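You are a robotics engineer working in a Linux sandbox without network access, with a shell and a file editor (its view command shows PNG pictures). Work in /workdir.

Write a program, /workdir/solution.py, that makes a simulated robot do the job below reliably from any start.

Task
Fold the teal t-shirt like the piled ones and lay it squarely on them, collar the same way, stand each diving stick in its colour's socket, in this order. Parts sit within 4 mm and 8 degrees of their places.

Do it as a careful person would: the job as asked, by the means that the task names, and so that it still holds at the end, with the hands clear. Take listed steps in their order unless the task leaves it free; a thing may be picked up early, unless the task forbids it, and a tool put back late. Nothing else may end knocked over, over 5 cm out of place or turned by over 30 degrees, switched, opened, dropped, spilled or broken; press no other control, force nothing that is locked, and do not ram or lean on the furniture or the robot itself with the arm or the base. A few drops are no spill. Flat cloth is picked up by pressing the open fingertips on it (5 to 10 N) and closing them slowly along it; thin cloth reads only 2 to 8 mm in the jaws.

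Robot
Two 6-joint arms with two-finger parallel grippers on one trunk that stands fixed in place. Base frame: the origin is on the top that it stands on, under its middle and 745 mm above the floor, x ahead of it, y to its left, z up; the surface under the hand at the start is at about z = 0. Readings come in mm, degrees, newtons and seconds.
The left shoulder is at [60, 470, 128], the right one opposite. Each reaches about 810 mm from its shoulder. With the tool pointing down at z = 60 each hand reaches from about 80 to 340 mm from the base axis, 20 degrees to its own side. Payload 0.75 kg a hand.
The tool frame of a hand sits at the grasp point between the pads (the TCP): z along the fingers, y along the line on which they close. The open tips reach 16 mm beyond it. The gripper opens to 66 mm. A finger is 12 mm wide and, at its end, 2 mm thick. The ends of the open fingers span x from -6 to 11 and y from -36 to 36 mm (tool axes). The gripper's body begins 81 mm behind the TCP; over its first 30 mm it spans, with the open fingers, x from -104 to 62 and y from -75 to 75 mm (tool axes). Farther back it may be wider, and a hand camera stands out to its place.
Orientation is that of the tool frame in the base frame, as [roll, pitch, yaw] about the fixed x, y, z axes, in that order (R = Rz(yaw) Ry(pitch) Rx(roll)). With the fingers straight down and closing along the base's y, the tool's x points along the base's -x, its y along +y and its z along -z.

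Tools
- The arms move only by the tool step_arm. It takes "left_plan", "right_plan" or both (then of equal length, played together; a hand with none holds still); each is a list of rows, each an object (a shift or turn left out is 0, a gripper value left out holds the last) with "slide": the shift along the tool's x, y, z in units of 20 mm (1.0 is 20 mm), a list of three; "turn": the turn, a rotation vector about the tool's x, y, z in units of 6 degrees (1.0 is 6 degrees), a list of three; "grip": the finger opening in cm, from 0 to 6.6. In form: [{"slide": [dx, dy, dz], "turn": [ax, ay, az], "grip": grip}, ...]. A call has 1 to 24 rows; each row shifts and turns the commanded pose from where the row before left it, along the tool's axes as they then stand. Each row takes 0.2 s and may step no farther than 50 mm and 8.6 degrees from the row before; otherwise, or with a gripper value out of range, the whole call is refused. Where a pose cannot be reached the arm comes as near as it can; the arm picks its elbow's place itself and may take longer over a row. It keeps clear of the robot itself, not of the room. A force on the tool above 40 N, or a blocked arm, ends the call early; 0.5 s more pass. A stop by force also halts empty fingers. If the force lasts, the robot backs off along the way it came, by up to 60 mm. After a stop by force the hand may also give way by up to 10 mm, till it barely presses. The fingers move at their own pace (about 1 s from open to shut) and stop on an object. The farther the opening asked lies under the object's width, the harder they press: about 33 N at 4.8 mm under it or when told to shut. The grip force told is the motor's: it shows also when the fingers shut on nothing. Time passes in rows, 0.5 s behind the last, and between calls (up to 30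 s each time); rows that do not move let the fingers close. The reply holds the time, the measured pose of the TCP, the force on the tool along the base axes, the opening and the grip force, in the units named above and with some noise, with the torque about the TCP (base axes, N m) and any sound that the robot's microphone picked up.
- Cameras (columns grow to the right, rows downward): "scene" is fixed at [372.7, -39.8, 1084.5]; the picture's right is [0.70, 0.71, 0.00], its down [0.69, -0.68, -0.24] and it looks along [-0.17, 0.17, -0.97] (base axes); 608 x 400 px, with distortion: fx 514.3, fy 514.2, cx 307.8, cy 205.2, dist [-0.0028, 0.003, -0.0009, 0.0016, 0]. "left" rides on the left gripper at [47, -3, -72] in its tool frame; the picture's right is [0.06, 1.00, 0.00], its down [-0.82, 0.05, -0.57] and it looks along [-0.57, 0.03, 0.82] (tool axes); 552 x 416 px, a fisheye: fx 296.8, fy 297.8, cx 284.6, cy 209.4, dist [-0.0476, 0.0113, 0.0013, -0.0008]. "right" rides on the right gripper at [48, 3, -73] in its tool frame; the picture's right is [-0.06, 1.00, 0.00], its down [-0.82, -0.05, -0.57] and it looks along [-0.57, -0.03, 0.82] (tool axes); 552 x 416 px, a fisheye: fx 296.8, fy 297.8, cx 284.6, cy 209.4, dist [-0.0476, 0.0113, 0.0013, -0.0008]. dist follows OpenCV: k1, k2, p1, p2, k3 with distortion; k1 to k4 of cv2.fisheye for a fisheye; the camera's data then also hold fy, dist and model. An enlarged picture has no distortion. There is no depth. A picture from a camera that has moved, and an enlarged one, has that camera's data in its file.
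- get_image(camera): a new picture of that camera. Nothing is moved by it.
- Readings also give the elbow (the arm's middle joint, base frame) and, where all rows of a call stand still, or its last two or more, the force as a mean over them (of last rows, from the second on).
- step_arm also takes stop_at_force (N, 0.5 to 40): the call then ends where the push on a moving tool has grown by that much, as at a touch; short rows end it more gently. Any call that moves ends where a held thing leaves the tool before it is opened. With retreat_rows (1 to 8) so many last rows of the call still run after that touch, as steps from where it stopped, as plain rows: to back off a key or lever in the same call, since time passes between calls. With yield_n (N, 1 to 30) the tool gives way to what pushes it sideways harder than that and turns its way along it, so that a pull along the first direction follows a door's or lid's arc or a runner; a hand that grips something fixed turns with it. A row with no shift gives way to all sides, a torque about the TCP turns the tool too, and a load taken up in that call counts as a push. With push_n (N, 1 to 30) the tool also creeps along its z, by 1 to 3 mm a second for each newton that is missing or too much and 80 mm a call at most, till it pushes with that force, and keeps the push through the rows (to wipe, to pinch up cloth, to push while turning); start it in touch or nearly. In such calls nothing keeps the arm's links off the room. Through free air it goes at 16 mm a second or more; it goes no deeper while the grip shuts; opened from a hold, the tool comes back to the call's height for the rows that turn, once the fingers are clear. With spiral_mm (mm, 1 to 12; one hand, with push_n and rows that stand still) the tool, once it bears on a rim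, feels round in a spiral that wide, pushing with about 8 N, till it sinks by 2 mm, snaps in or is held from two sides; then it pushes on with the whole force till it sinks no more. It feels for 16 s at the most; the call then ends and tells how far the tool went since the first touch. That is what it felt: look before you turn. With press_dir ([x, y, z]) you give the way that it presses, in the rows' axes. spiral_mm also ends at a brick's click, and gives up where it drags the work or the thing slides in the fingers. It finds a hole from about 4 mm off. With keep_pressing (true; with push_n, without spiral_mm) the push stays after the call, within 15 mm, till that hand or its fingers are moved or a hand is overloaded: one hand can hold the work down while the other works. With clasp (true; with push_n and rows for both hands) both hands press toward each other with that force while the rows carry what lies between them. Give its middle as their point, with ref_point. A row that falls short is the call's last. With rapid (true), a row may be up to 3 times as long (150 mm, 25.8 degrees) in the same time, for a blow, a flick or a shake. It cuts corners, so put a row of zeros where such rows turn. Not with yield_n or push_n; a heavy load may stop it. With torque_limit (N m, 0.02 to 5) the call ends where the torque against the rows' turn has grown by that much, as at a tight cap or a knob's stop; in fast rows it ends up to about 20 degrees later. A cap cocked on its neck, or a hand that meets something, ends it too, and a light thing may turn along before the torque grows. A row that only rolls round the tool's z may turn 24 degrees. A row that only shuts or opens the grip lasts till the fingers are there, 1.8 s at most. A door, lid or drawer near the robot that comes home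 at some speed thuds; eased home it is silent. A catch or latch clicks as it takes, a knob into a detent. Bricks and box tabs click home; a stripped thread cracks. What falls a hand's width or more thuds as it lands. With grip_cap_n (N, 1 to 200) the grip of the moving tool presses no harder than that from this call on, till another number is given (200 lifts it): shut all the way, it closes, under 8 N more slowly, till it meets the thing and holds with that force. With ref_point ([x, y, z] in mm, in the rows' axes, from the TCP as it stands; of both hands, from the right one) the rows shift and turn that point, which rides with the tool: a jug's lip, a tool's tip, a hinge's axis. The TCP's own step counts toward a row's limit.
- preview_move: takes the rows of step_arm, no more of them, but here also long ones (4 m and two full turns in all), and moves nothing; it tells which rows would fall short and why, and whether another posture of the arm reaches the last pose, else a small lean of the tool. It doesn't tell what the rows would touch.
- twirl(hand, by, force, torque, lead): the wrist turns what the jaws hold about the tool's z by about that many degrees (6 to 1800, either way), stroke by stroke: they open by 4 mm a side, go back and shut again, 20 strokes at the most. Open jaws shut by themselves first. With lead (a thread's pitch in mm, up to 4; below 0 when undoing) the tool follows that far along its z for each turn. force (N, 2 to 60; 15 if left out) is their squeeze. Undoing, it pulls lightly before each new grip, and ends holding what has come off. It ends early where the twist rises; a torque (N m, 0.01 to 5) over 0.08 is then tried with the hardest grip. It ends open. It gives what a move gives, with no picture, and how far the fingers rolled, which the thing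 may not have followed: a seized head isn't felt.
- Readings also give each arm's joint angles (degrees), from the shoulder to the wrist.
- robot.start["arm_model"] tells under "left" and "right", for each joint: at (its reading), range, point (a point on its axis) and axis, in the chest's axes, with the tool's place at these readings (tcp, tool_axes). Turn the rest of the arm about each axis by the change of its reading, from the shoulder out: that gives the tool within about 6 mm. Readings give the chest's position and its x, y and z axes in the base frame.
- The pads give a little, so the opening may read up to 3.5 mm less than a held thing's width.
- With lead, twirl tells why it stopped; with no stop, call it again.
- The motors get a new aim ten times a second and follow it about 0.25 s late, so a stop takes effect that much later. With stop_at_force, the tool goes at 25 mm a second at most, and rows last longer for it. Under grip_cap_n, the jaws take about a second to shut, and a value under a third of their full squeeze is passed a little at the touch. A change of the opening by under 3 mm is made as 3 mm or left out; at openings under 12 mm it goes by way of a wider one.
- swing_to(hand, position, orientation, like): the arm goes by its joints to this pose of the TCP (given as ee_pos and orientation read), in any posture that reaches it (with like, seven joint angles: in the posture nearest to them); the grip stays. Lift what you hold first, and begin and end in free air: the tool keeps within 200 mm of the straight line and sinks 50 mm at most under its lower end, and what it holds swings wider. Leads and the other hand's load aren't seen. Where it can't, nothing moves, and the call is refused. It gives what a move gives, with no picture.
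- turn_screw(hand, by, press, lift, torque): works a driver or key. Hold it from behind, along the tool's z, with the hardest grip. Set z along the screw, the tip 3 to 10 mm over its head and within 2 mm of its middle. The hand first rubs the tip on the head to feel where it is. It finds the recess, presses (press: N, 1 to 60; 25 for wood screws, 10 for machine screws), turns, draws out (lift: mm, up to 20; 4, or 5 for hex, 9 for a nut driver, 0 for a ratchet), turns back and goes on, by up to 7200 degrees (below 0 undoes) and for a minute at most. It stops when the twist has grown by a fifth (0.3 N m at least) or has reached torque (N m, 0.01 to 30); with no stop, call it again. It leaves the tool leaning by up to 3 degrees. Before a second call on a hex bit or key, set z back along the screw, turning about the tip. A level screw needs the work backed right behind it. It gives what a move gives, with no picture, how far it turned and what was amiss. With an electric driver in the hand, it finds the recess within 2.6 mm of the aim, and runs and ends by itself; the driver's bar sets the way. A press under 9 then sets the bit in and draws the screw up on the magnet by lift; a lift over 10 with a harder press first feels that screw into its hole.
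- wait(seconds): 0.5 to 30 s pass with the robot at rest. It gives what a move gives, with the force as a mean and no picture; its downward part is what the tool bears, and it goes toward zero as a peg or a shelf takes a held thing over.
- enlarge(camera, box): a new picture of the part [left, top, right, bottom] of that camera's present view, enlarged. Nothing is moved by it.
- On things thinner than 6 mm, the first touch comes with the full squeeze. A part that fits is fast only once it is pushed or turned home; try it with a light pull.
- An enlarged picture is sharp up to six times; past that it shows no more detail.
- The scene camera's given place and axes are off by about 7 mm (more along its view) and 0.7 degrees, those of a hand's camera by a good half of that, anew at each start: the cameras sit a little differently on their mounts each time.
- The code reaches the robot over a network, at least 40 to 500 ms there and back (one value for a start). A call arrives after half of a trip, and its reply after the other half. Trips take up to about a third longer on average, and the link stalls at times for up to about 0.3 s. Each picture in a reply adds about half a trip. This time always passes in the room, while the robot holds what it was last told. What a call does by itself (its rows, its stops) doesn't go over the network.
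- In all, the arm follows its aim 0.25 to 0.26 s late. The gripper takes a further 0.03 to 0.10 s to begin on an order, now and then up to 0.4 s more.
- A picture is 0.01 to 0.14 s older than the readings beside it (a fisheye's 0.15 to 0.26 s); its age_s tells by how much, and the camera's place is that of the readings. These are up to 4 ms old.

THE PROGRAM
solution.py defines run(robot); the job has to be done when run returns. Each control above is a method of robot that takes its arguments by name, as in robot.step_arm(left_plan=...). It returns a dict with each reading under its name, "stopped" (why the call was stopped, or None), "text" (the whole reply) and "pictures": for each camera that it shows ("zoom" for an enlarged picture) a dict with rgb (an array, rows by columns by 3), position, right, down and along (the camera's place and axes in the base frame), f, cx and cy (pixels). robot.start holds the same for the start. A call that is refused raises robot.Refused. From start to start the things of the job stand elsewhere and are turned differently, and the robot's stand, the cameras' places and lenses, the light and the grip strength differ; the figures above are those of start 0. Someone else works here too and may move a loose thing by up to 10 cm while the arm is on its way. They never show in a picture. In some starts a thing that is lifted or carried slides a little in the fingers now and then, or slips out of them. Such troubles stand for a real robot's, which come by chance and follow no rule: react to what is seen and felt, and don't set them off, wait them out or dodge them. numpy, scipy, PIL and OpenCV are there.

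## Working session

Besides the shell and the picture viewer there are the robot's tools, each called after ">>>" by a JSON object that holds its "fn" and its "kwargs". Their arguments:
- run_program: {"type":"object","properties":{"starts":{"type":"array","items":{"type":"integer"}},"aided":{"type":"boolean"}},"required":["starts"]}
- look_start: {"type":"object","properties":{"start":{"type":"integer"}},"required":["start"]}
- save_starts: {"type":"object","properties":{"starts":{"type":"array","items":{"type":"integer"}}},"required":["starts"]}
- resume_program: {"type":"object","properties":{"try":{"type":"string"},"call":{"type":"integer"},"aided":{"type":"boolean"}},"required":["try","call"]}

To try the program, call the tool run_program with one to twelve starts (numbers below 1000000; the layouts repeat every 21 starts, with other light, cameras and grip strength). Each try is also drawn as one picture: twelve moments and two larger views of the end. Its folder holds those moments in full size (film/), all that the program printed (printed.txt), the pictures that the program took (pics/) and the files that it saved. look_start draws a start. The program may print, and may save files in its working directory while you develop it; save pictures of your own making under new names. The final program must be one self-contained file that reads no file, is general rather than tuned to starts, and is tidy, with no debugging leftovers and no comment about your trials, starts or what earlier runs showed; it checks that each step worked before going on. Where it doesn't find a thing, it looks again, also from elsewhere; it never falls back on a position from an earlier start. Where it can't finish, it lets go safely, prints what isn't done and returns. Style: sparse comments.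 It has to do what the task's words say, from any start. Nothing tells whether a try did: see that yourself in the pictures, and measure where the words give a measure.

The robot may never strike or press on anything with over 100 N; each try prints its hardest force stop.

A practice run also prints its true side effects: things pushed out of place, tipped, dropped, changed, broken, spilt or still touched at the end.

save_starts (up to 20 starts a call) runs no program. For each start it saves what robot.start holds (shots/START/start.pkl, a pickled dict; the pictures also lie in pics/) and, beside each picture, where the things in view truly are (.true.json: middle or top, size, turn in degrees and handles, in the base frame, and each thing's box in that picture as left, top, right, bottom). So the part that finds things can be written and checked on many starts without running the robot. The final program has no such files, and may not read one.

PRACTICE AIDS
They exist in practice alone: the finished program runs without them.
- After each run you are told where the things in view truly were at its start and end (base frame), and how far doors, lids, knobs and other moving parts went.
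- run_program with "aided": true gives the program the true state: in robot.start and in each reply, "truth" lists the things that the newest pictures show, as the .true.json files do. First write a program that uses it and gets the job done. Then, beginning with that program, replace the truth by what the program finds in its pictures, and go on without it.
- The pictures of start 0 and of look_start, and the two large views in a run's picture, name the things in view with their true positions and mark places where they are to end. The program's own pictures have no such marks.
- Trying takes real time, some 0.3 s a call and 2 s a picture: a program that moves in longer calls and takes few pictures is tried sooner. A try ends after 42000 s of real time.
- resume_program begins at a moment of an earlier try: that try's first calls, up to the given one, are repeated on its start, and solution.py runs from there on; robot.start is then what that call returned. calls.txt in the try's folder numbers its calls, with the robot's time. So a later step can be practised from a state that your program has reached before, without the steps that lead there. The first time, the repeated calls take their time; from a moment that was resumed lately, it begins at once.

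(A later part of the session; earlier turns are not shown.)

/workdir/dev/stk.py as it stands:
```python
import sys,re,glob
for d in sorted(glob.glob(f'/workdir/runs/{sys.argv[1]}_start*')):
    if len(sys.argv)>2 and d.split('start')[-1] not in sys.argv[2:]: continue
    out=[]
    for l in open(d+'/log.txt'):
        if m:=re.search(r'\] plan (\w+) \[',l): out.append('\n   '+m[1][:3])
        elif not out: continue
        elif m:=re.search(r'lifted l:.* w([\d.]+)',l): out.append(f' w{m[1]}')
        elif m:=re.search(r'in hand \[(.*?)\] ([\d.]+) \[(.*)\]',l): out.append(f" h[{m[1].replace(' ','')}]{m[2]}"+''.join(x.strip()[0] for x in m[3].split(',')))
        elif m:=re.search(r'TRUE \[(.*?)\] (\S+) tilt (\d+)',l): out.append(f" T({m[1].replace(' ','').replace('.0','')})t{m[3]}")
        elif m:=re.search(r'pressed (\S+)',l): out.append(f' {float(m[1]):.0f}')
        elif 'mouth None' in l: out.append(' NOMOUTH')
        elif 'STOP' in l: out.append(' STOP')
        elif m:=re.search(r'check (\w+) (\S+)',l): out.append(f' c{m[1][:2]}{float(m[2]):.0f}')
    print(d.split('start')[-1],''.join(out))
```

```bash
cd /workdir/runs; sed -n '/plan red/,$p' 015_start95/log.txt | cut -c1-220 | head -40; sed -n '/dev time/,$p' 015_start104/log.txt | grep 'plan\|TROUBLE' | cut -c1-200; cd ../dev; python stk.py 015 | tail -80
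```

```text
[363 t=650.0 r=5197] plan red [11, 12, 11, 10, 19, 17, 15, 13]
[365 t=655.4 r=5210] over l:[460, 408, 18] F[3, 2, 5] w35.5 g0.1 
[366 t=655.4 r=5213]   there red [100.0, 0.0]
[367 t=657.9 r=5219] touch l:[460, 409, 5] F[-7, 1, 16] w36.5 g3.4 
[368 t=659.2 r=5223] shut l:[459, 409, 5] F[-8, 0, 14] w17.6 g31.9 
[369 t=660.8 r=5229] lifted l:[457, 409, 140] F[1, 0, -8] w17.6 g32.3 
[371 t=667.1 r=5256] high l:[336, 400, 241] F[7, 2, 4] w17.6 g32.0 
[372 t=667.1 r=5258]   in hand [0.1, -0.1, -0.6] 0.2 [False, True]
[372 t=667.1 r=5258]   mouth None 0.40232748
[375 t=673.7 r=5282] high l:[334, 400, 239] F[14, 2, 4] w66.0 g0.0 
[399 t=707.2 r=5384] plan blue [19, 17, 15, 10, 13, 12, 10, 9]
[401 t=712.7 r=5398] over l:[514, 393, 19] F[3, 2, 4] w36.0 g0.1 
[402 t=712.7 r=5401]   there blue [100.0, 0.0]
[403 t=715.3 r=5408] touch l:[515, 393, 5] F[-4, 2, 14] w37.1 g3.2 
[404 t=716.6 r=5412] shut l:[514, 393, 5] F[-10, 2, 16] w17.6 g32.3 
[405 t=718.2 r=5418] lifted l:[512, 392, 137] F[2, 0, -6] w17.6 g32.7 
[406 t=723.4 r=5439] high l:[334, 350, 241] F[14, -1, 4] w17.6 g31.8 
[407 t=723.4 r=5441]   in hand [-0.0, 0.0, -1.4] 0.4 [False, True]
[407 t=723.4 r=5441]   mouth [0.0, -0.2] 0.6054003
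[412 t=728.0 r=5460]   low off [-1.5, -1.0, 5.6] TRUE [0.0, -1.0] 9.0 tilt 1 cam [0.7, 0.7]
[413 t=730.7 r=5468]   pressed 31.2 [0.9, -0.4, 6.0] 17.6
[414 t=733.1 r=5479]   pressed 27.5 [0.3, 0.6, 4.4] 17.6
[415 t=735.4 r=5490]   pressed 17.6 [0.5, 0.5, 5.7] 17.6
[416 t=737.8 r=5501]   pressed 8.2 [0.7, 0.9, 5.8] 17.6
[420 t=743.3 r=5522] check pink 100.0
[420 t=743.3 r=5522] check yellow 100.0
[420 t=743.3 r=5522] check blue 100.0
[420 t=743.3 r=5522] check purple 100.0
[420 t=743.3 r=5522] check green 100.0
[426 t=750.8 r=5545] plan red []
[428 t=753.6 r=5555] plan red []
[430 t=755.3 r=5561] plan red []
[432 t=757.2 r=5568] check pink 100.0
[432 t=757.2 r=5568] check yellow 100.0
[432 t=757.2 r=5568] check blue 100.0
[432 t=757.2 r=5568] check purple 100.0
[432 t=757.2 r=5568] check green 100.0
[436 t=761.9 r=5582] plan red []
[438 t=764.8 r=5591] plan red []
[440 t=766.4 r=5596] plan red []
[184 t=311.9 r=3548] TROUBLE dev time
[188 t=317.3 r=3563] plan pink [5, 12, None, None, 6, 7, None, None]
[212 t=353.0 r=3692] plan yellow [15, 17, 15, None, 2, 8, 15, None]
[235 t=388.4 r=3824] plan green [None, None, None, None, None, None, None, None]
[237 t=389.6 r=3828] plan green [None, None, None, None, None, None, None, None]
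[239 t=390.9 r=3833] plan green [None, None, None, None, None, None, None, None]
[241 t=392.4 r=3839] plan purple [None, None, None, None, None, None, None, None]
[243 t=393.6 r=3844] plan purple [None, None, None, None, None, None, None, None]
[245 t=394.9 r=3849] plan purple [None, None, None, None, None, None, None, None]
[247 t=396.8 r=3855] plan red [0, 9, 15, 8, 19, 17, 15, 8]
[268 t=428.9 r=3965] plan blue [10, 2, 0, -2, 11, 2, 0, -2]
[278 t=443.6 r=4015] plan blue [10, 2, 0, -2, 11, 2, 0, -2]
[284 t=456.9 r=4057] plan blue [11, 2, 0, -2, 11, 2, 0, -2]
[308 t=489.6 r=4169] plan green [None, None, None, None, None, None, None, None]
[310 t=490.9 r=4174] plan green [None, None, None, None, None, None, None, None]
[312 t=492.1 r=4180] plan green [None, None, None, None, None, None, None, None]
[314 t=493.6 r=4185] plan purple [None, None, None, None, None, None, None, None]
[316 t=494.9 r=4189] plan purple [None, None, None, None, None, None, None, None]
[318 t=496.1 r=4194] plan purple [None, None, None, None, None, None, None, None]
[322 t=500.4 r=4208] plan green [None, None, None, None, None, None, None, None]
[324 t=501.7 r=4212] plan green [None, None, None, None, None, None, None, None]
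[326 t=502.9 r=4217] plan green [None, None, None, None, None, None, None, None]
[328 t=504.4 r=4221] plan purple [None, None, None, None, None, None, None, None]
[330 t=505.6 r=4226] plan purple [None, None, None, None, None, None, None, None]
[332 t=506.9 r=4230] plan purple [None, None, None, None, None, None, None, None]
[334 t=509.1 r=4237] TROUBLE not standing in their sockets: the purple, green stick
   pin w17.5 h[-0.1,-0.0,-2.2]0.6FT T(-2,1)t0 30 16 3
   yel w17.6 h[0.3,1.5,-3.0]0.5TT T(1,2)t1 30 18 3
   gre w17.6 h[1.0,1.3,-3.1]0.5TT T(0,2)t0 33 26 19 10 1
   pur w17.5 h[9.7,3.6,-2.2]5.7TT
   pur
   pur w17.5 h[2.4,-0.4,-2.5]1.7TT T(-0.6,-0.9)t179 29 14 2
   red w17.5 h[-0.1,0.1,-0.8]0.3FT T(-2.4,-0.1)t179 30 14 4
   blu
   blu w17.6 h[-0.2,0.2,-1.4]0.4FT T(1.4,0.9)t1 33 32 T(2.4,0.9)t0 36 36 T(-0.6,-0.1)t1 36 27 16 9 cpu100 cgr100 cre100 cbl100 cye100 cpi100
91 
   pin w17.6 h[-1.2,-0.6,2.2]0.2TT T(1,0)t0 27 12 8
   yel w17.6 h[-0.2,0.4,2.1]0.4TT T(0,0)t1 27 11 6
   gre w17.6 h[0.1,1.4,0.2]0.7TT T(-1,3)t1 32 22 8
   pur w17.6 h[-0.4,-1.4,-2.0]0.4TT T(-2,2)t1 30 13 3
   red w17.6 h[0.5,-0.3,0.6]0.3TT T(0,0)t0 27 11 6
   blu w17.6 h[-1.8,-1.1,1.6]0.7TT T(1,-1)t179 25 6 cbl100 cpu100 cgr100 cre100 cye100 cpi100
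94 
   pin w17.7 h[0.9,-2.0,-3.1]0.6TT T(0,1)t180 25 7
   yel w17.7 h[2.8,0.6,-0.1]1.3TT T(2,-1)t1 28 10 3
   gre w17.4 h[-1.5,-0.9,-2.3]0.7TT T(-2,-2)t1 28 17 1
   pur w17.4 h[-1.8,1.3,-1.2]0.8TT T(-3,0)t1 28 15 1
   red w17.4 h[0.2,-0.6,0.4]0.5FT T(-1,0)t0 28 10 4
   blu w17.7 h[1.1,0.0,-0.6]0.2TT T(0,-2)t1 26 7 cpi100 cre100 cpu100 cgr100 cbl100 cye100
95 
   pin
   pin w17.6 h[0.0,-0.1,-1.7]0.5FT T(0,-1)t1 30 23 12 3
   yel w17.6 h[0.5,2.3,-4.1]0.8TT T(1,-2)t1 31 30 T(1,-1)t1 36 36 T(2,1)t1 36 36 T(0,-4)t1 36 36 T(0,1)t1 36 36 T(4,-3)t1 36 36 h[1.2,3.0,10.9]4.7TT
   yel
   yel w17.6 h[2.1,1.9,-4.2]1.0TT T(1,2)t1 28 16 1
   gre w17.6 h[-0.8,-10.6,-3.3]5.8TT
   gre
   gre w17.6 h[3.1,0.6,-4.3]1.2TT T(-2,1)t1 33 25 14 6
   pur w17.6 h[-0.9,-0.6,-1.4]0.7TT T(0,3)t0 30 18 10 2
   red w17.6 h[0.1,-0.1,-0.6]0.2FT NOMOUTH
   blu w17.6 h[-0.0,0.0,-1.4]0.4FT T(0,-1)t1 31 28 18 8 cpi100 cye100 cbl100 cpu100 cgr100
   red
   red
   red cpi100 cye100 cbl100 cpu100 cgr100
   red
   red
   red cpi100 cye100 cbl100 cpu100 cgr100
96 
   pin w17.6 h[0.2,-0.5,0.4]0.4FT T(0,0)t1 32 12 5
   yel w17.6 h[2.3,1.4,-1.5]1.2TT T(3,0)t1 28 11 3
   gre w17.6 h[-2.5,-0.9,-3.5]1.0TT T(-3,-1)t1 30 18 3
   pur w17.6 h[7.9,1.8,-0.9]4.3TT
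   pur
   pur w17.6 h[8.0,1.5,-0.9]4.3TT
   pur
   pur w17.6 h[8.1,2.0,-1.9]4.5TT
   pur
   red w17.6 h[1.3,-0.9,-1.4]0.1TT T(-0.6,1.1)t180 27 8
   blu w17.6 h[-0.2,-0.5,0.4]0.6TT T(-1.4,1.1)t1 24 5 cpi100 cye100 cre100 cgr100 cbl100
   pur w17.6 h[-0.7,-0.4,-0.3]0.3TT T(-2.4,-0.1)t0 28 12 4 cpi100 cpu100 cye100 cre100 cgr100 cbl100
97 
   pin w17.6 h[-0.0,0.0,-1.5]0.3FT T(1,0)t1 29 14 2
   yel w17.6 h[3.1,4.7,3.3]4.2TT
   yel
   yel w17.6 h[-0.1,0.1,-3.9]0.5FT T(3,3)t1 31 31 T(4,-1)t1 36 36 T(4,4)t1 36 36 T(-1,-1)t1 33 27 17 7
   gre w17.6 h[-1.3,-8.7,-3.2]4.8TT
   gre
   gre w17.6 h[2.4,3.2,-2.2]1.9TT T(0,2)t179 32 21 8
   pur w17.6 h[-4.0,7.7,-1.2]4.0TT
   pur
   pur w17.6 h[0.2,-0.1,-1.8]0.4FT T(-4,0)t1 31 28 18 10 4
   red w17.6 h[0.0,-0.1,-0.9]0.2FT T(0.6,1.9)t179 32 32 T(2.6,-0.1)t179 36 36 T(3.6,3.9)t179 36 36 T(-0.4,-2.1)t179 34 33 T(-1.4,2.9)t179 39 39 T(2.6,-0.1)t178 36 36 h[-0.0,-0.0,-1.2]0.3FT T(-0.4,2.9)t178 35 35 T(-0.4,1.9)t178 36 36 T(3.6,3.9)t178 36 36 T(-2.4,-3.1)t178 33 23 14 6
   blu w17.6 h[-1.1,1.2,-0.9]0.7TT T(2.4,1.9)t1 33 33 T(2.4,-0.1)t2 36 36 T(3.4,3.9)t1 36 36 T(1.4,-2.1)t1 36 36 T(-1.6,0.9)t1 33 33 T(5.4,0.9)t1 39 39 h[-0.1,4.0,-1.0]1.8TT T(0.4,-0.1)t1 29 12 5 cpu100 cbl100 cgr100 cre100 cye100 cpi100
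98 
   pin w17.7 h[-0.0,0.0,-0.9]0.2FT T(0,0)t1 28 12 3
   yel w17.7 h[1.3,0.5,0.6]0.8TT T(0,-1)t0 28 13 5
   gre w17.7 h[-0.8,3.3,-3.6]1.5TT T(0,6)t1 31 31 T(0,4)t1 33 17 6
   pur w17.7 h[5.8,-3.0,-2.6]3.6TT
   pur
   pur w17.7 h[5.2,-2.4,-3.4]3.3TT
   pur
   pur w17.4 h[9.3,-2.6,-2.6]5.3TT
   pur
   red w17.7 h[0.0,-0.1,0.3]0.1FT T(0,0)t1 27 12 4
   blu w17.7 h[1.9,-0.4,-0.8]1.2TT T(-2,1)t1 27 13 3 cpi100 cbl100 cye100 cgr100 cre100
   pur w17.7 h[-2.1,-1.3,-2.3]0.5TT T(-1,1)t1 31 15 4 cpi100 cbl100 cgr100 cye100 cpu100 cre100
```

```bash
cd /workdir/dev && wc -l src/*.py && cat src/a_core.py
```

```text
  482 src/a_core.py
  131 src/b_marks.py
  224 src/c_sight.py
  170 src/d_cloth.py
  373 src/e_shirt.py
  336 src/f_sticks.py
   36 src/z_main.py
 1752 total
"""Fold the teal t-shirt onto the pile, then stand the diving sticks in their sockets.

Lengths are in mm, angles in degrees, places in the robot's base frame.
"""
import itertools

import cv2
import numpy as np
from scipy.ndimage import map_coordinates
from scipy.optimize import least_squares
from scipy.spatial.distance import cdist
from scipy.spatial.transform import Rotation
import os, pickle, time  #D


class Trouble(Exception):
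    """A step that could not be carried out."""


# ---------------------------------------------------------------- geometry

def vec(*v):
    return np.array(v[0] if len(v) == 1 else v, float)


UP = vec(0, 0, 1)
TOOL = vec([[0, 0, 1], [0, 1, 0], [-1, 0, 0]])
TIP = 16.0
norm = np.linalg.norm


def unit(v):
    return vec(v) / (norm(v) + 1e-12)


def at(p, z):
    return vec(p[0], p[1], z)


def heading(v):
    return np.degrees(np.arctan2(v[1], v[0]))


def bearing(angle):
    return vec(np.cos(np.radians(angle)), np.sin(np.radians(angle)))


def left_of(v):
    return vec(-v[1], v[0])


def wrap(angle, period=360):
    return (angle + period / 2) % period - period / 2


def spin(axis, angle):
    c, s = np.cos(np.radians(angle)), np.sin(np.radians(angle))
    if axis == "x":
        return np.array([[1, 0, 0], [0, c, -s], [0, s, c]])
    if axis == "y":
        return np.array([[c, 0, s], [0, 1, 0], [-s, 0, c]])
    return np.array([[c, -s, 0], [s, c, 0], [0, 0, 1]])


def turned(rotvec):
    return cv2.Rodrigues(np.radians(rotvec))[0]


def turn_between(a, b):
    """Rotation vector from frame a to frame b, in the axes of a."""
    return np.degrees(cv2.Rodrigues(a.T @ b)[0].ravel())


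def aim(azimuth, dip, roll=0.0):
    """Tool frame pointing to an azimuth and below level; at roll 0 the camera is underneath."""
    return spin("z", azimuth) @ spin("y", dip) @ spin("x", roll) @ TOOL


def blend(a, b, t):
    return a[0] + (b[0] - a[0]) * t, a[1] @ turned(turn_between(a[1], b[1]) * t)


def along_path(poses, t):
    i = min(int(t * (len(poses) - 1)), len(poses) - 2)
    return blend(poses[i], poses[i + 1], t * (len(poses) - 1) - i)


def by_tips(tips, frame):
    return vec(tips) - frame[:, 2] * TIP, frame


def tips_of(pose):
    return pose[0] + pose[1][:, 2] * TIP


class Frame:
    """A place and a direction on the table; s runs along the direction and w to its left."""

    def __init__(self, origin, angle):
        self.origin, self.angle = vec(origin[:2]), float(angle)
        self.axes = vec(bearing(angle), bearing(angle + 90))

    def place(self, s, w):
        return self.origin + vec(s, w) @ self.axes

    def places(self, points):
        return self.origin + vec(points) @ self.axes

    def local(self, points):
        return (vec(points)[..., :2] - self.origin) @ self.axes.T


# ---------------------------------------------------------------- arms

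def clearance(pose, points, opening):
    """Least distance of the points from the gripper's body and fingers."""
    x, y, z = ((points - pose[0]) @ pose[1]).T
    y, back = np.abs(y), np.clip(-z + TIP, 0, 97) / 97
    body = np.maximum.reduce([-104 - x, x - 62, y - 75, z + 81, -260 - z])
    camera = np.maximum.reduce([np.abs(x - 47) - 18, y - 20, np.abs(z + 76) - 16])
    fingers = np.maximum.reduce([np.abs(x - 2) - 9 - 16 * back, y - opening / 2 - 3 - 40 * back,
                                 opening / 2 - 8 - y, z - TIP, -81 - z])
    return min(body.min(), camera.min(), fingers.min() + 8)


HULL = vec([(x, y, z) for z in (-81, -125) for x in (-104, -50, 5, 62) for y in (-75, -38, 0, 38, 75)
            if x in (-104, 62) or abs(y) == 75]
           + [(x * i + 2, y * j, z) for x, y, z in ((10, 32, -20), (15, 50, -55), (50, 50, -200))
              for i in (1, -1) for j in (1, -1)] + [(65, 20, -64), (65, -20, -64)])


def hull_of(places, frames):
    return places[..., None, :] + HULL @ np.swapaxes(frames, -1, -2)


class Arm:
    """Kinematics of one arm. `error` holds its joint offsets and its camera's mounting error."""

    UPPER, FORE, HAND, BEND = 305.9, 300.0, 199.7, 11.3
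    LOW = vec(-172, -101, 6, -172, -101, -172)
    HIGH = vec(172, 67, 174, 172, 122, 172)
    LEEWAY = sorted(itertools.product(range(-60, 61, 4), range(-80, 81, 10)), key=lambda o: abs(o[0]) + abs(o[1]))

    def __init__(self, name, start):
        self.name = name
        self.shoulder = vec(start["chest position"]) + start["arm_model"][name]["point"][1]
        self.mirror = np.diag([1.0, -1.0 if name == "left" else 1.0, 1.0])
        self.error = np.zeros(12)

    def forward(self, q):
        base, lean = spin("z", q[0]), np.radians(q[1] + self.BEND)
        fore = base @ spin("y", q[1] + q[2] - 90)
        frame = fore @ spin("x", q[3]) @ spin("y", q[4]) @ spin("x", q[5]) @ TOOL
        p = base @ vec(np.sin(lean), 0, np.cos(lean)) * self.UPPER
        p += fore[:, 0] * self.FORE + frame[:, 2] * self.HAND
        return self.shoulder + self.mirror @ p, self.mirror @ frame @ self.mirror

    def solve(self, places, frames):
        """Joint angles of stacked poses with the wrist bent either way, and which of these are in range."""
        frames = self.mirror @ frames @ self.mirror
        x, y, z = ((places - self.shoulder) @ self.mirror - frames[..., 2] * self.HAND).T
        r, waist = np.hypot(x, y), np.arctan2(y, x)
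        d = np.hypot(r, z)
        lean = np.arctan2(r, z) - np.arccos(np.clip(
            (self.UPPER ** 2 + d * d - self.FORE ** 2) / (2 * self.UPPER * d), -1, 1))
        rise = np.arctan2(z - self.UPPER * np.cos(lean), r - self.UPPER * np.sin(lean))
        cw, sw, cr, sr = np.cos(waist), np.sin(waist), np.cos(rise), np.sin(rise)
        fore = vec([[cw * cr, sw * cr, sr], [-sw, cw, 0 * r], [-cw * sr, -sw * sr, cr]]).transpose(2, 0, 1)
        m = (fore @ frames @ TOOL.T).transpose(1, 2, 0)
        lean -= np.radians(self.BEND)
        q = np.degrees([[waist, lean, np.pi / 2 - lean - rise, np.arctan2(s * m[1, 0], -s * m[2, 0]),
                         s * np.arccos(np.clip(m[0, 0], -1, 1)), np.arctan2(s * m[0, 1], s * m[0, 2])]
                        for s in (1, -1)]).transpose(0, 2, 1)
        return q, ((q >= self.LOW) & (q <= self.HIGH)).all(2) & (110 < d) & (d < self.UPPER + self.FORE - 9) & (r > 60)

    def inverse(self, pose, near=np.zeros(6)):
        q, ok = self.solve(pose[0][None], pose[1][None])
        return min(q[ok], key=lambda q: np.abs(q - near)[3:] @ [2, 1, 1], default=None)

    def shifted(self, pose, q, offsets):
        """A pose that rides on the tool at joint angles q, once these are changed by offsets."""
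        (p0, f0), (p1, f1) = self.forward(q), self.forward(q + offsets)
        return p1 + f1 @ f0.T @ (pose[0] - p0), f1 @ f0.T @ pose[1]

    def toward(self, p):
        return heading(vec(p[:2]) - self.shoulder[:2])

    def distance(self, p):
        return norm(vec(p[:2]) - self.shoulder[:2])

    def comfortable(self, places, frames):
        """Joint angles of stacked poses, and which of them leave some room at every joint."""
        q, ok = self.solve(places, frames)
        plain = np.abs(q[..., 3]).argmin(0), np.arange(len(places))
        q, ok = q[plain], ok[plain]
        _, _, elbow, roll, bend, twist = np.abs(q).T
        return q, ok & (elbow < 166) & (bend < 118) & (twist < 160) & ((bend > 18) | (roll < 8))

    def room(self, places, frames):
        """How far the hand and the forearm keep from the mast, and the hand from the arm's own foot."""
        hull = hull_of(places, frames)
        mast = norm(hull[..., :2], axis=-1) - np.where(hull[..., 2] < 130, 48, 22)
        foot = norm(hull[..., :2] - self.shoulder[:2], axis=-1) - np.where(hull[..., 2] < 200, 62, 0)
        tips, body = ((places + frames[..., 2] * z - at(self.shoulder, 0))[..., None, :] for z in (TIP, -100))
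        spare = np.minimum(norm(body[..., :2], axis=-1) - 170 - np.minimum(norm((tips - body)[..., :2], axis=-1) / 2, 27),
                           norm(tips[..., :2], axis=-1) - 145)
        low = 8 + 2 * spare + 3 * np.maximum(body[..., 2] - 190, 0)
        wrist = (places - frames[..., 2] * self.HAND - self.shoulder)[..., None, :2]
        forearm = norm(self.shoulder[:2] + wrist * np.linspace(0.6, 1, 11)[:, None], axis=-1) - 52
        return np.concatenate([mast, foot, low, forearm], -1).min(-1)

    def easy(self, pose, room=40):
        return self.comfortable(pose[0][None], pose[1][None])[1][0] and self.room(*pose) > room

    def reaches(self, pose):
        out = at(bearing(self.toward(pose[0])), 0)
        return self.inverse((pose[0] - out * 10, pose[1])) is not None and self.room(pose[0] + out * 10, pose[1]) > 0

    def nearest(self, pose, near):
        """The pose itself or, out of reach, one that leans and shifts as little as it must; and its joints."""
        out = at(bearing(self.toward(pose[0])), 0)
        for lean, shift in self.LEEWAY:
            option = pose[0] + out * shift, turned(np.cross(UP, out) * lean) @ pose[1]
            q = self.inverse(option, near)
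            if q is not None:
                return option, q
        raise Trouble(f"the {self.name} hand cannot reach {pose[0].round()}")

    def route(self, q, start, end):
        """Poses from start to end: straight where the joints and the mast allow it, else in a bow or by the joints."""
        steps = np.linspace(0, 1, int(4 + norm(end[0] - start[0]) / 20 + norm(turn_between(start[1], end[1])) / 5))[1:]
        places, frames = (vec(part) for part in zip(*(blend(start, end, t) for t in steps)))
        needed = min(30, self.room(*start) - 4, self.room(*end) - 4)
        for bow in (0, 50, 100, 150):
            bowed = places + np.outer(np.sin(steps * np.pi), (bow, 0, 0))
            if self.room(bowed, frames).min() < needed:
                continue
            now = q
            for i, (options, ok) in enumerate(zip(*(np.swapaxes(a, 0, 1) for a in self.solve(bowed, frames)))):
                step = min(options[ok], key=lambda o: np.abs(o - now).max(), default=None)
                if step is not None and (np.abs(step - now).max() < 30 or max(abs(now[4]), abs(step[4])) < 12):
                    now = step
                elif i > 1:
                    break
            else:
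                return list(zip(bowed, frames)), now
        goal = self.nearest(end, q)[1]
        return [self.forward(q + (goal - q) * t) for t in np.linspace(0, 1, 31)[1:]], goal


# ---------------------------------------------------------------- pictures

WOOD = vec(155, 125, 90)
COLOURS = {  # hue range, least saturation
    "pink": (315, 352, 0.33), "red": (354, 373, 0.55), "yellow": (38, 62, 0.60),
    "green": (85, 145, 0.33), "blue": (215, 245, 0.35), "purple": (255, 300, 0.35),
    "teal": (160, 208, 0.27),
}
FINGER = vec([3, 30, 19], [12, 30, 19], [12, 38, 19], [18, 80, -45], [-20, 85, -81], [-20, 33, -65], [-8, 30, 0])


class Grid:
    """A top view's raster: rows run along x, columns along y."""

    def __init__(self, low, high, step):
        self.low, self.step = vec(low[:2]), step
        self.xy = np.stack(np.meshgrid(np.arange(low[0], high[0], step), np.arange(low[1], high[1], step),
                                       indexing="ij"), -1)
        self.shape = self.xy.shape[:2]

    def places(self, pixels):
        return self.low + vec(pixels).reshape(-1, 2)[:, ::-1] * self.step

    def pixels(self, places):
        return (((vec(places)[..., :2] - self.low) / self.step)[..., ::-1]).round().astype(np.int32)

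    def fill(self, polygon):
        return cv2.fillPoly(np.zeros(self.shape, np.uint8), [self.pixels(polygon)], 1) > 0

    def disc(self, diameter):
        return cv2.getStructuringElement(cv2.MORPH_ELLIPSE, (int(diameter / self.step) | 1,) * 2)

    def outlines(self, mask):
        found = cv2.findContours(mask.astype(np.uint8), cv2.RETR_EXTERNAL, cv2.CHAIN_APPROX_NONE)[0]
        return [self.places(c) for c in sorted(found, key=cv2.contourArea, reverse=True)]


class View:
    """A hand camera's picture, with the fingers masked out."""

    def __init__(self, picture, arm, q, tool, opening=66):
        self.picture, self.arm, self.q = picture, arm, q
        self.given = vec(picture["position"]), np.column_stack([picture[k] for k in ("right", "down", "along")])
        self.clear = np.zeros(picture["rgb"].shape[:2], np.uint8)
        cv2.circle(self.clear, (round(picture["cx"]), round(picture["cy"])), round(picture["f"]), 1, -1)
        self.clear[[0, -1]] = self.clear[:, [0, -1]] = 0
        edge = np.vstack([np.linspace(a, b, 8) for a, b in zip(FINGER, np.roll(FINGER, -1, 0))])
        edge[:, 1] -= (66 - opening) / 2
        for side in (1, -1):
            outline = self.pixels(tool[0] + (edge * [1, side, 1]) @ tool[1].T, self.given)
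            cv2.fillPoly(self.clear, [outline.round().astype(np.int32)], 0)
        self.rgb = picture["rgb"].astype(np.float32)

    def pose(self, error=None):
        error = self.arm.error if error is None else error
        p, frame = self.arm.shifted(self.given, self.q, error[:6])
        return p + frame @ error[6:9], frame @ turned(error[9:])

    def pixels(self, points, pose=None):
        p, frame = pose or self.pose()
        x, y, z = ((vec(points).reshape(-1, 3) - p) @ frame).T
        r = np.hypot(x, y) + 1e-9
        angle = np.minimum(np.arctan2(r, z), 1.7)
        scale = angle * np.polyval([*self.picture["dist"][3::-1], 1], angle ** 2) / r
        return np.column_stack([x * scale * self.picture["f"] + self.picture["cx"],
                                y * scale * self.picture["fy"] + self.picture["cy"]])

    def sample(self, points):
        """The colours seen at a raster of places, and which of them are in sight."""
        uv = self.pixels(points).astype(np.float32).reshape(*points.shape[:2], 2)
        return (cv2.remap(self.rgb, uv, None, cv2.INTER_LINEAR),
                cv2.remap(self.clear, uv, None, cv2.INTER_NEAREST) > 0)

    def top(self, grid, z):
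        return self.sample(np.dstack([grid.xy, np.full(grid.shape, z)]))

    def balance(self, gain):
        """White-balance on the table's wood, or with the given gain where little of it shows."""
        rgb, seen = self.top(Grid((120, -700), (500, 600), 10), 0)
        hue, saturation, value = cv2.cvtColor(rgb, cv2.COLOR_RGB2HSV).transpose(2, 0, 1)
        wood = seen & (np.abs(hue - 32) < 12) & (np.abs(saturation - 0.42) < 0.2) & (value > 60) & (value < 250)
        if wood.sum() > 300:
            gain = WOOD / np.median(rgb[wood], 0)
        self.rgb = (self.rgb * gain).astype(np.float32)
        return gain


def coloured(rgb, name, strictness=1.0):
    hue, saturation, value = cv2.cvtColor(rgb, cv2.COLOR_RGB2HSV).transpose(2, 0, 1)
    low, high, least = COLOURS[name]
    return ((hue - low) % 360 < high - low) & (saturation > least * strictness) & (value > 22)


def tidy(mask, grid, specks, gaps):
    mask = cv2.morphologyEx(mask.astype(np.uint8), cv2.MORPH_OPEN, grid.disc(specks))
    return cv2.morphologyEx(mask, cv2.MORPH_CLOSE, grid.disc(gaps)) > 0


def measure(outline):
    """Middle, long direction, length, width and area of an outline's convex hull."""
    hull = cv2.convexHull(outline.astype(np.float32))
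    m = cv2.moments(hull)
    if m["m00"] < 1:
        return outline[0], vec(1, 0), 0.0, 0.0, 0.0
    along = bearing(heading((m["mu20"] - m["mu02"], 2 * m["mu11"])) / 2)
    return (vec(m["m10"], m["m01"]) / m["m00"], along, np.ptp(outline @ along),
            np.ptp(outline @ left_of(along)), m["m00"])


# ---------------------------------------------------------------- robot

class Rig:
    """Moves the hands and takes pictures. Poses are true ones, corrected by the arms' calibration."""

    def __init__(self, robot):
        self.robot, self.last = robot, robot.start
        self.arms = {name: Arm(name, robot.start) for name in ("left", "right")}
        self.gain = {name: np.ones(3) for name in self.arms}
        self.calls, self.t0, self.truth = 0, time.time(), {t['name']: t for t in robot.start.get('truth', [])}  #D

    def log(self, *a):  #D
        with open('log.txt', 'a') as f:  #D
            print(f'[{self.calls} t={self.last["t"]} r={time.time() - self.t0:.0f}]', *[np.round(x, 1).tolist() if isinstance(x, (np.ndarray, float)) else x for x in a], file=f)  #D

    def state(self, tag, hands=('left', 'right')):  #D
        self.log(tag, *[f"{h[0]}:{tips_of(self.pose(h)).round().astype(int).tolist()} F{self.force(h).round().astype(int).tolist()} w{self.width(h)} g{self.last[h + '_grasp_force']}" for h in hands], (self.last['stopped'] or '')[:200])  #D

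    def joints(self, hand):
        return np.delete(vec(self.last[hand + "_joint angles"]), 2)

    def read_pose(self, hand):
        roll, pitch, yaw = self.last[hand + "_orientation"]
        return vec(self.last[hand + "_ee_pos"]), spin("z", yaw) @ spin("y", pitch) @ spin("x", roll)

    def pose(self, hand):
        arm = self.arms[hand]
        return arm.shifted(self.read_pose(hand), self.joints(hand), arm.error[:6])

    def tips(self, hand):
        return tips_of(self.pose(hand))

    def width(self, hand):
        return self.last[hand + "_width"]

    def force(self, hand):
        return vec(self.last[hand + "_contact_force"])

    def step(self, plans, **options):
        """Play rows; tells whether they ran to their end."""
        for i in range(0, len(next(iter(plans.values()))), 24):
            self.last = self.robot.step_arm(**{h + "_plan": rows[i:i + 24] for h, rows in plans.items()}, **options)
            self.calls += 1  #D
            self.truth.update({t['name']: t for t in self.last.get('truth', [])})  #D
            if self.last["stopped"]:
                self.state('STOP', plans)  #D
                return False
        return True

    def move(self, left=None, right=None, stride=47, rest=0, **options):
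        """Take each hand through its waypoints (place, frame[, opening]); both keep in step."""
        ways = {h: w if isinstance(w, list) else [w] for h, w in (("left", left), ("right", right)) if w is not None}
        if not ways:
            return True
        for hand in ways:
            self.unlock(hand)
        start, tracks, openings, share = {h: self.read_pose(h) for h in ways}, {}, {}, np.linspace(0, 1, 25)[1:]
        for hand, points in ways.items():
            arm, q, track = self.arms[hand], self.joints(hand), [start[hand]]
            for point in points:
                end, goal = arm.nearest(point[:2], q)
                if norm(end[0] - point[0]) + norm(turn_between(end[1], point[1])) > 5: self.log('   nudged', hand, point[0], end[0], norm(turn_between(end[1], point[1])))  #D
                path, q = arm.route(q, track[-1], arm.shifted(end, goal, -arm.error[:6]))
                track += [along_path(track[-1:] + path, t) for t in share]
            tracks[hand], openings[hand] = track, [point[2:] for point in points]
        cost = np.max([[max(norm(a[0] - b[0]) / stride, norm(turn_between(a[1], b[1])) / 8.0, 1e-5)
                        for a, b in zip(track, track[1:])] for track in tracks.values()], 0)
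        spent = np.r_[0, np.cumsum(cost)]
        times = np.interp(np.linspace(0, spent[-1], int(spent[-1]) + 2)[1:], spent, np.linspace(0, 1, len(spent)))
        plans = {}
        for hand, track in tracks.items():
            poses = [start[hand]] + [along_path(track, t) for t in times]
            plans[hand] = [row(a[1].T @ (b[0] - a[0]), turn_between(a[1], b[1]),
                               *openings[hand][int(t * len(openings[hand]) - 1e-6)])
                           for a, b, t in zip(poses, poses[1:], times)] + [row()] * rest
        return self.step(plans, **options)

    def unlock(self, hand):
        """An elbow that has snapped straight only comes free in a move by the joints."""
        arm, q = self.arms[hand], self.joints(hand)
        if q[2] < arm.BEND - 3:
            self.log('UNLOCK', hand, q)  #D
            q[1:3] = q[1] - 35, 55
            place, frame = arm.forward(q)
            self.last = self.robot.swing_to(hand=hand, position=place.tolist(), like=np.insert(q, 2, 0).tolist(),
                                            orientation=Rotation.from_matrix(frame).as_euler("xyz", True).tolist())

    def settle(self, tolerance, tries, **goals):
        """Make up for the joints' sag and friction."""
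        for _ in range(tries):
            off = {h: goal[:2] for h, goal in goals.items() if norm(self.pose(h)[0] - goal[0]) > tolerance}
            if not off or not self.move(**off):
                break

    def grip(self, hands, opening, rows=3):
        return self.step({h: [row(opening=opening)] * rows for h in hands})

    def look(self, hand):
        r = self.robot.get_image(camera=hand)  #D
        self.calls += 1  #D
        self.truth.update({t['name']: t for t in r.get('truth', [])})  #D
        picture = r["pictures"][hand]  #D
        picture = self.robot.get_image(camera=hand)["pictures"][hand]  #F
        view = View(picture, self.arms[hand], self.joints(hand), self.read_pose(hand), self.width(hand))
        self.gain[hand] = view.balance(self.gain[hand])
        pickle.dump((picture, hand, self.joints(hand), self.read_pose(hand), self.arms[hand].error, self.gain[hand], self.truth, self.width(hand)), open(f'v{self.calls:03d}.pkl', 'wb'))  #D
        return view


def row(slide=(0, 0, 0.02), turn=(0, 0, 0), opening=None):
    step = {"slide": [float(x) / 20 for x in slide], "turn": [float(x) / 6 for x in turn]}
    return step if opening is None else {**step, "grip": float(opening) / 10}


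def viewing_pose(arm, target, distance, swing=0.0, slant=0.0, roll=0.0):
    """Tool pose that has the target in the part of the picture that the fingers leave free.

    The line of sight leans by slant from the vertical, away from the shoulder turned by swing.
    """
    azimuth = arm.toward(target) + swing
    sight = aim(azimuth, 90 - slant, roll)
    frame = sight @ spin("y", 15)
    return vec(target) - sight[:, 2] * distance - frame @ vec(47, 0, -72), frame
```

```bash
cd /workdir/dev && cat src/d_cloth.py
```

```text
# ---------------------------------------------------------------- handling cloth

DIPS = (-10, 5, 20, 30, 38, 44, 50, 56, 62, 70, 80, 90, 100, 110, 125, 140, 155, 170)
LEANS = vec(list(itertools.product(range(-60, 61, 15), DIPS, range(-80, 81, 20))))
LEAN_FRAMES = vec([aim(twist, dip) @ spin("x", side) for twist, dip, side in LEANS])
V = dict(trail=40, over=32, sleeve=135)  #D


class Upset(Trouble):
    """The cloth has slipped, or is not where it was seen."""


def off_pile(pile, points):
    s, w = np.moveaxis(pile.local(points), -1, 0)
    return np.maximum(np.abs(s - PILE_LENGTH / 2) - PILE_LENGTH / 2, np.abs(w) - PILE_WIDTH / 2)


class Hands:
    """Pinches cloth, carries it and lets it go. Places are those of the fingertips.

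    A grip is a point of the cloth's edge and the direction along which the fingers are to close.
    """

    def __init__(self, rig, pile, refuge):
        self.rig, self.pile, self.refuge = rig, pile, refuge

    def spot(self, shirt, edge, depth):
        """Where to pinch: that far inside the edge, or farther, so as not to straddle the pile's side."""
        for more in range(0, 60, 4):
            p = shirt.inset(edge, depth + more)
            if not -14 < off_pile(self.pile, p) < 22:
                break
        return at(p, PILE_TOP * (off_pile(self.pile, p) < 0))

    def attitudes(self, hand, path, azimuths, partner=None, last_axis=None):
        """Cost and tool frames of the smoothest clear way along a path that begins with a pinch."""
        arm, steps, total, before = self.rig.arms[hand], [], None, None
        for i, tips in enumerate(path):
            frames = spin("z", azimuths[i]) @ LEAN_FRAMES
            places = tips - frames[..., 2] * TIP
            q, ok = arm.comfortable(places, frames)
            hull = hull_of(places, frames)
            gaps = [arm.room(places, frames) - 8, (hull[..., 2] - PILE_TOP * (off_pile(self.pile, hull) < 12)).min(1)]
            if partner is not None:
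                gaps.append((((tips + partner[i]) / 2 - hull) @ unit(partner[i] - tips)).min(1) + 10)
            cost = ((((LEANS - (0, 90, 0)) / (25, 45, 40 if i else 1)) ** 2).sum(1) + 200 * ~ok + 100 * (gaps[0] < 0)
                    + (np.maximum(22 - vec(gaps), 0) ** 2).sum(0) / 30 + np.maximum(42 - q[:, 2], 0) ** 2 / 40)
            if last_axis is not None and i == len(path) - 1:
                cost += 25 * ((frames[..., 2] - last_axis) ** 2).sum(1)
            keep = np.argsort(cost)[:400]
            state = np.c_[q[keep, 3:] / 35, frames[keep].reshape(-1, 9) * 2]
            sums = total[:, None] + cdist(before, state, "sqeuclidean") if i else np.zeros((1, len(keep)))
            steps.append((frames[keep], sums.argmin(0)))
            total, before = sums.min(0) + cost[keep], state
        chosen, k = [], total.argmin()
        for frames, links in reversed(steps):
            chosen.insert(0, frames[k])
            k = links[k]
        return total.min(), chosen

    def transport(self, shirt, grips, legs, opening, depth, trail=0.0, stride=35):
        """Pinch, follow each leg's waypoints (a place for each hand), and let go.

        At the end the fingers point back along the way by trail, so that the pinched cloth unrolls ahead.
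        """
        path, ends = [vec([self.spot(shirt, edge, depth) + UP * 6 for edge, _ in grips.values()])], [1]
        for leg in legs:
            for point in vec(leg).reshape(len(leg), -1, 3):
                path += list(np.linspace(path[-1], point, int(norm(point - path[-1], axis=1).max() / 70) + 2)[1:])
            ends.append(len(path))
        path = vec(path)
        line = heading((path[:, 0] - path[:, -1]).T)
        last_axis = aim(heading((path[-3] - path[-1])[0]), 90 - trail)[:, 2] if trail else None
        poses = {}
        for k, (hand, (_, closing)) in enumerate(grips.items()):
            partner = path[:, 1 - k] if len(grips) > 1 else None
            cost, frames = min((self.attitudes(hand, path[:, k], closing + flip + line - line[0], partner, last_axis)
                                for flip in (90, -90)), key=lambda option: option[0])
            poses[hand] = [by_tips(p, frame) for p, frame in zip(path[:, k], frames)]
            self.rig.log('  plan', hand, 'cost', cost, 'dips', [round(np.degrees(np.arcsin(-f[2, 2]))) for f in frames], 'trail', trail and round(np.degrees(np.arcsin(frames[-1][:2, 2] @ unit(last_axis[:2])))))  #D
        self.pinch(shirt, grips, {h: poses[h][0][1] for h in grips}, opening, depth)
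        for i, j in zip(ends, ends[1:]):
            self.carry({h: [(p + UP * 5 * (i == 1), f) for p, f in poses[h][i:j]] for h in grips},
                       stride=stride, rest=3 * (j < len(path)))
        self.rig.settle(6, 1, **{h: poses[h][-1] for h in grips})
        self.rig.log('   goal', *[path[-1, k] for k in range(len(grips))], 'off', *[self.rig.tips(h) - path[-1, k] for k, h in enumerate(grips)])  #D
        self.release(list(grips), opening * 0.75)

    def pinch(self, shirt, grips, frames, opening, depth):
        rig, seen = self.rig, {}

        def lowered(hand, cloth):
            frame = frames[hand]
            return by_tips(self.spot(cloth, grips[hand][0], depth) + UP * (2 + 9 * abs(frame[2, 0])), frame)

        if not all(rig.arms[hand].reaches(lowered(hand, shirt)) for hand in grips):
            raise Upset("the cloth lies out of reach")
        for hand in sorted(grips, reverse=True):
            p, frame = lowered(hand, shirt)
            rig.move(**{hand: (p - frame[:, 2] * 40 + UP * 45, frame, opening)}, rest=1)
            seen[hand] = revised(shirt, rig.look(hand), shirt.height)
            rig.log('  hover', hand, 'edge off', seen[hand].depth(grips[hand][0]), 'shift', (lowered(hand, seen[hand])[0] - p)[:2])  #D
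            if abs(seen[hand].depth(grips[hand][0])) > 26:
                self.withdraw(list(seen))
                raise Upset("the shirt has been moved")
        empty = list(grips)
        for _ in range(3):
            poses = {hand: lowered(hand, seen[hand]) for hand in empty}
            rig.move(**{h: [(p + UP * 25, frame, opening), (p, frame)] for h, (p, frame) in poses.items()})
            for hand, (p, _) in poses.items():
                rig.log('   want', hand, tips_of(poses[hand]), 'at', rig.tips(hand))  #D
                self.close_on(hand, p, opening)
            empty = [hand for hand in empty if not self.holds(hand)]
            if not empty:
                return
            depth, opening = depth + 7, min(opening + 14, 60)
            rig.grip(empty, opening, 1)
            rig.move(**{hand: (rig.pose(hand)[0] + UP * 30, frames[hand]) for hand in empty})
        self.release(list(grips), opening)
        raise Upset("the fingers did not take the cloth")

    def close_on(self, hand, goal, opening):
        """Press the open fingertips on the cloth and close them along it."""
        rig = self.rig
        here, frame = rig.pose(hand)
        off = at(goal - here, 0)
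        rows = [row(frame.T @ off * min(1, 15 / (norm(off) + 1e-9)))] + [row()] * (4 + int(abs(here[2] - goal[2]) / 6))
        rows += [row(((-1) ** i, 0, 0), opening=opening * i / 4) for i in (3, 2, 1, 0)]
        done = rig.step({hand: rows}, push_n=6, press_dir=(frame.T @ -UP).tolist())
        rig.state('shut', [hand])  #D
        if not done or rig.last[hand + "_grasp_force"] < 3:
            rig.grip([hand], 0, 1)
            rig.state('shut again', [hand])  #D

    def holds(self, hand):
        return 0.9 < self.rig.width(hand) < 20

    def carry(self, poses, **options):
        done = self.rig.move(**poses, **options)
        self.rig.state('carried', poses)  #D
        if not done or not all(self.holds(hand) for hand in poses):
            self.put_down(list(poses))
            raise Upset("the shirt slipped out of the fingers")

    def put_down(self, hands):
        """Lay what still hangs from a hand on the free part of the table, with the held corner drawn out."""
        rig, holding = self.rig, [hand for hand in hands if self.holds(hand)][-1:]
        self.release([hand for hand in hands if hand not in holding], 40)
        for hand in holding:
            height, toward = rig.tips(hand)[2], rig.arms[hand].toward(self.refuge)
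            if height > 150:
                rig.move(**{h: park(rig, h) for h in hands if h != hand})
                rig.move(**{hand: [by_tips(at(self.refuge + bearing(toward) * ahead, z), aim(toward, dip))
                                   for ahead, z, dip in ((60, height + 60, 25), (20, 160, 40), (-110, 60, 55))]})
            self.release([hand], 40)

    def release(self, hands, opening):
        if hands:
            self.rig.grip(hands, opening, 1)
            self.withdraw(hands)

    def withdraw(self, hands):
        away = {}
        for hand in hands:
            p, frame = self.rig.pose(hand)
            back = p - frame[:, 2] * 25 + UP * 25
            away[hand] = [(back, frame), (at(back - frame[:, 2] * 30, max(back[2] + 40, 160)), frame, 66)]
        self.rig.move(**away)
```

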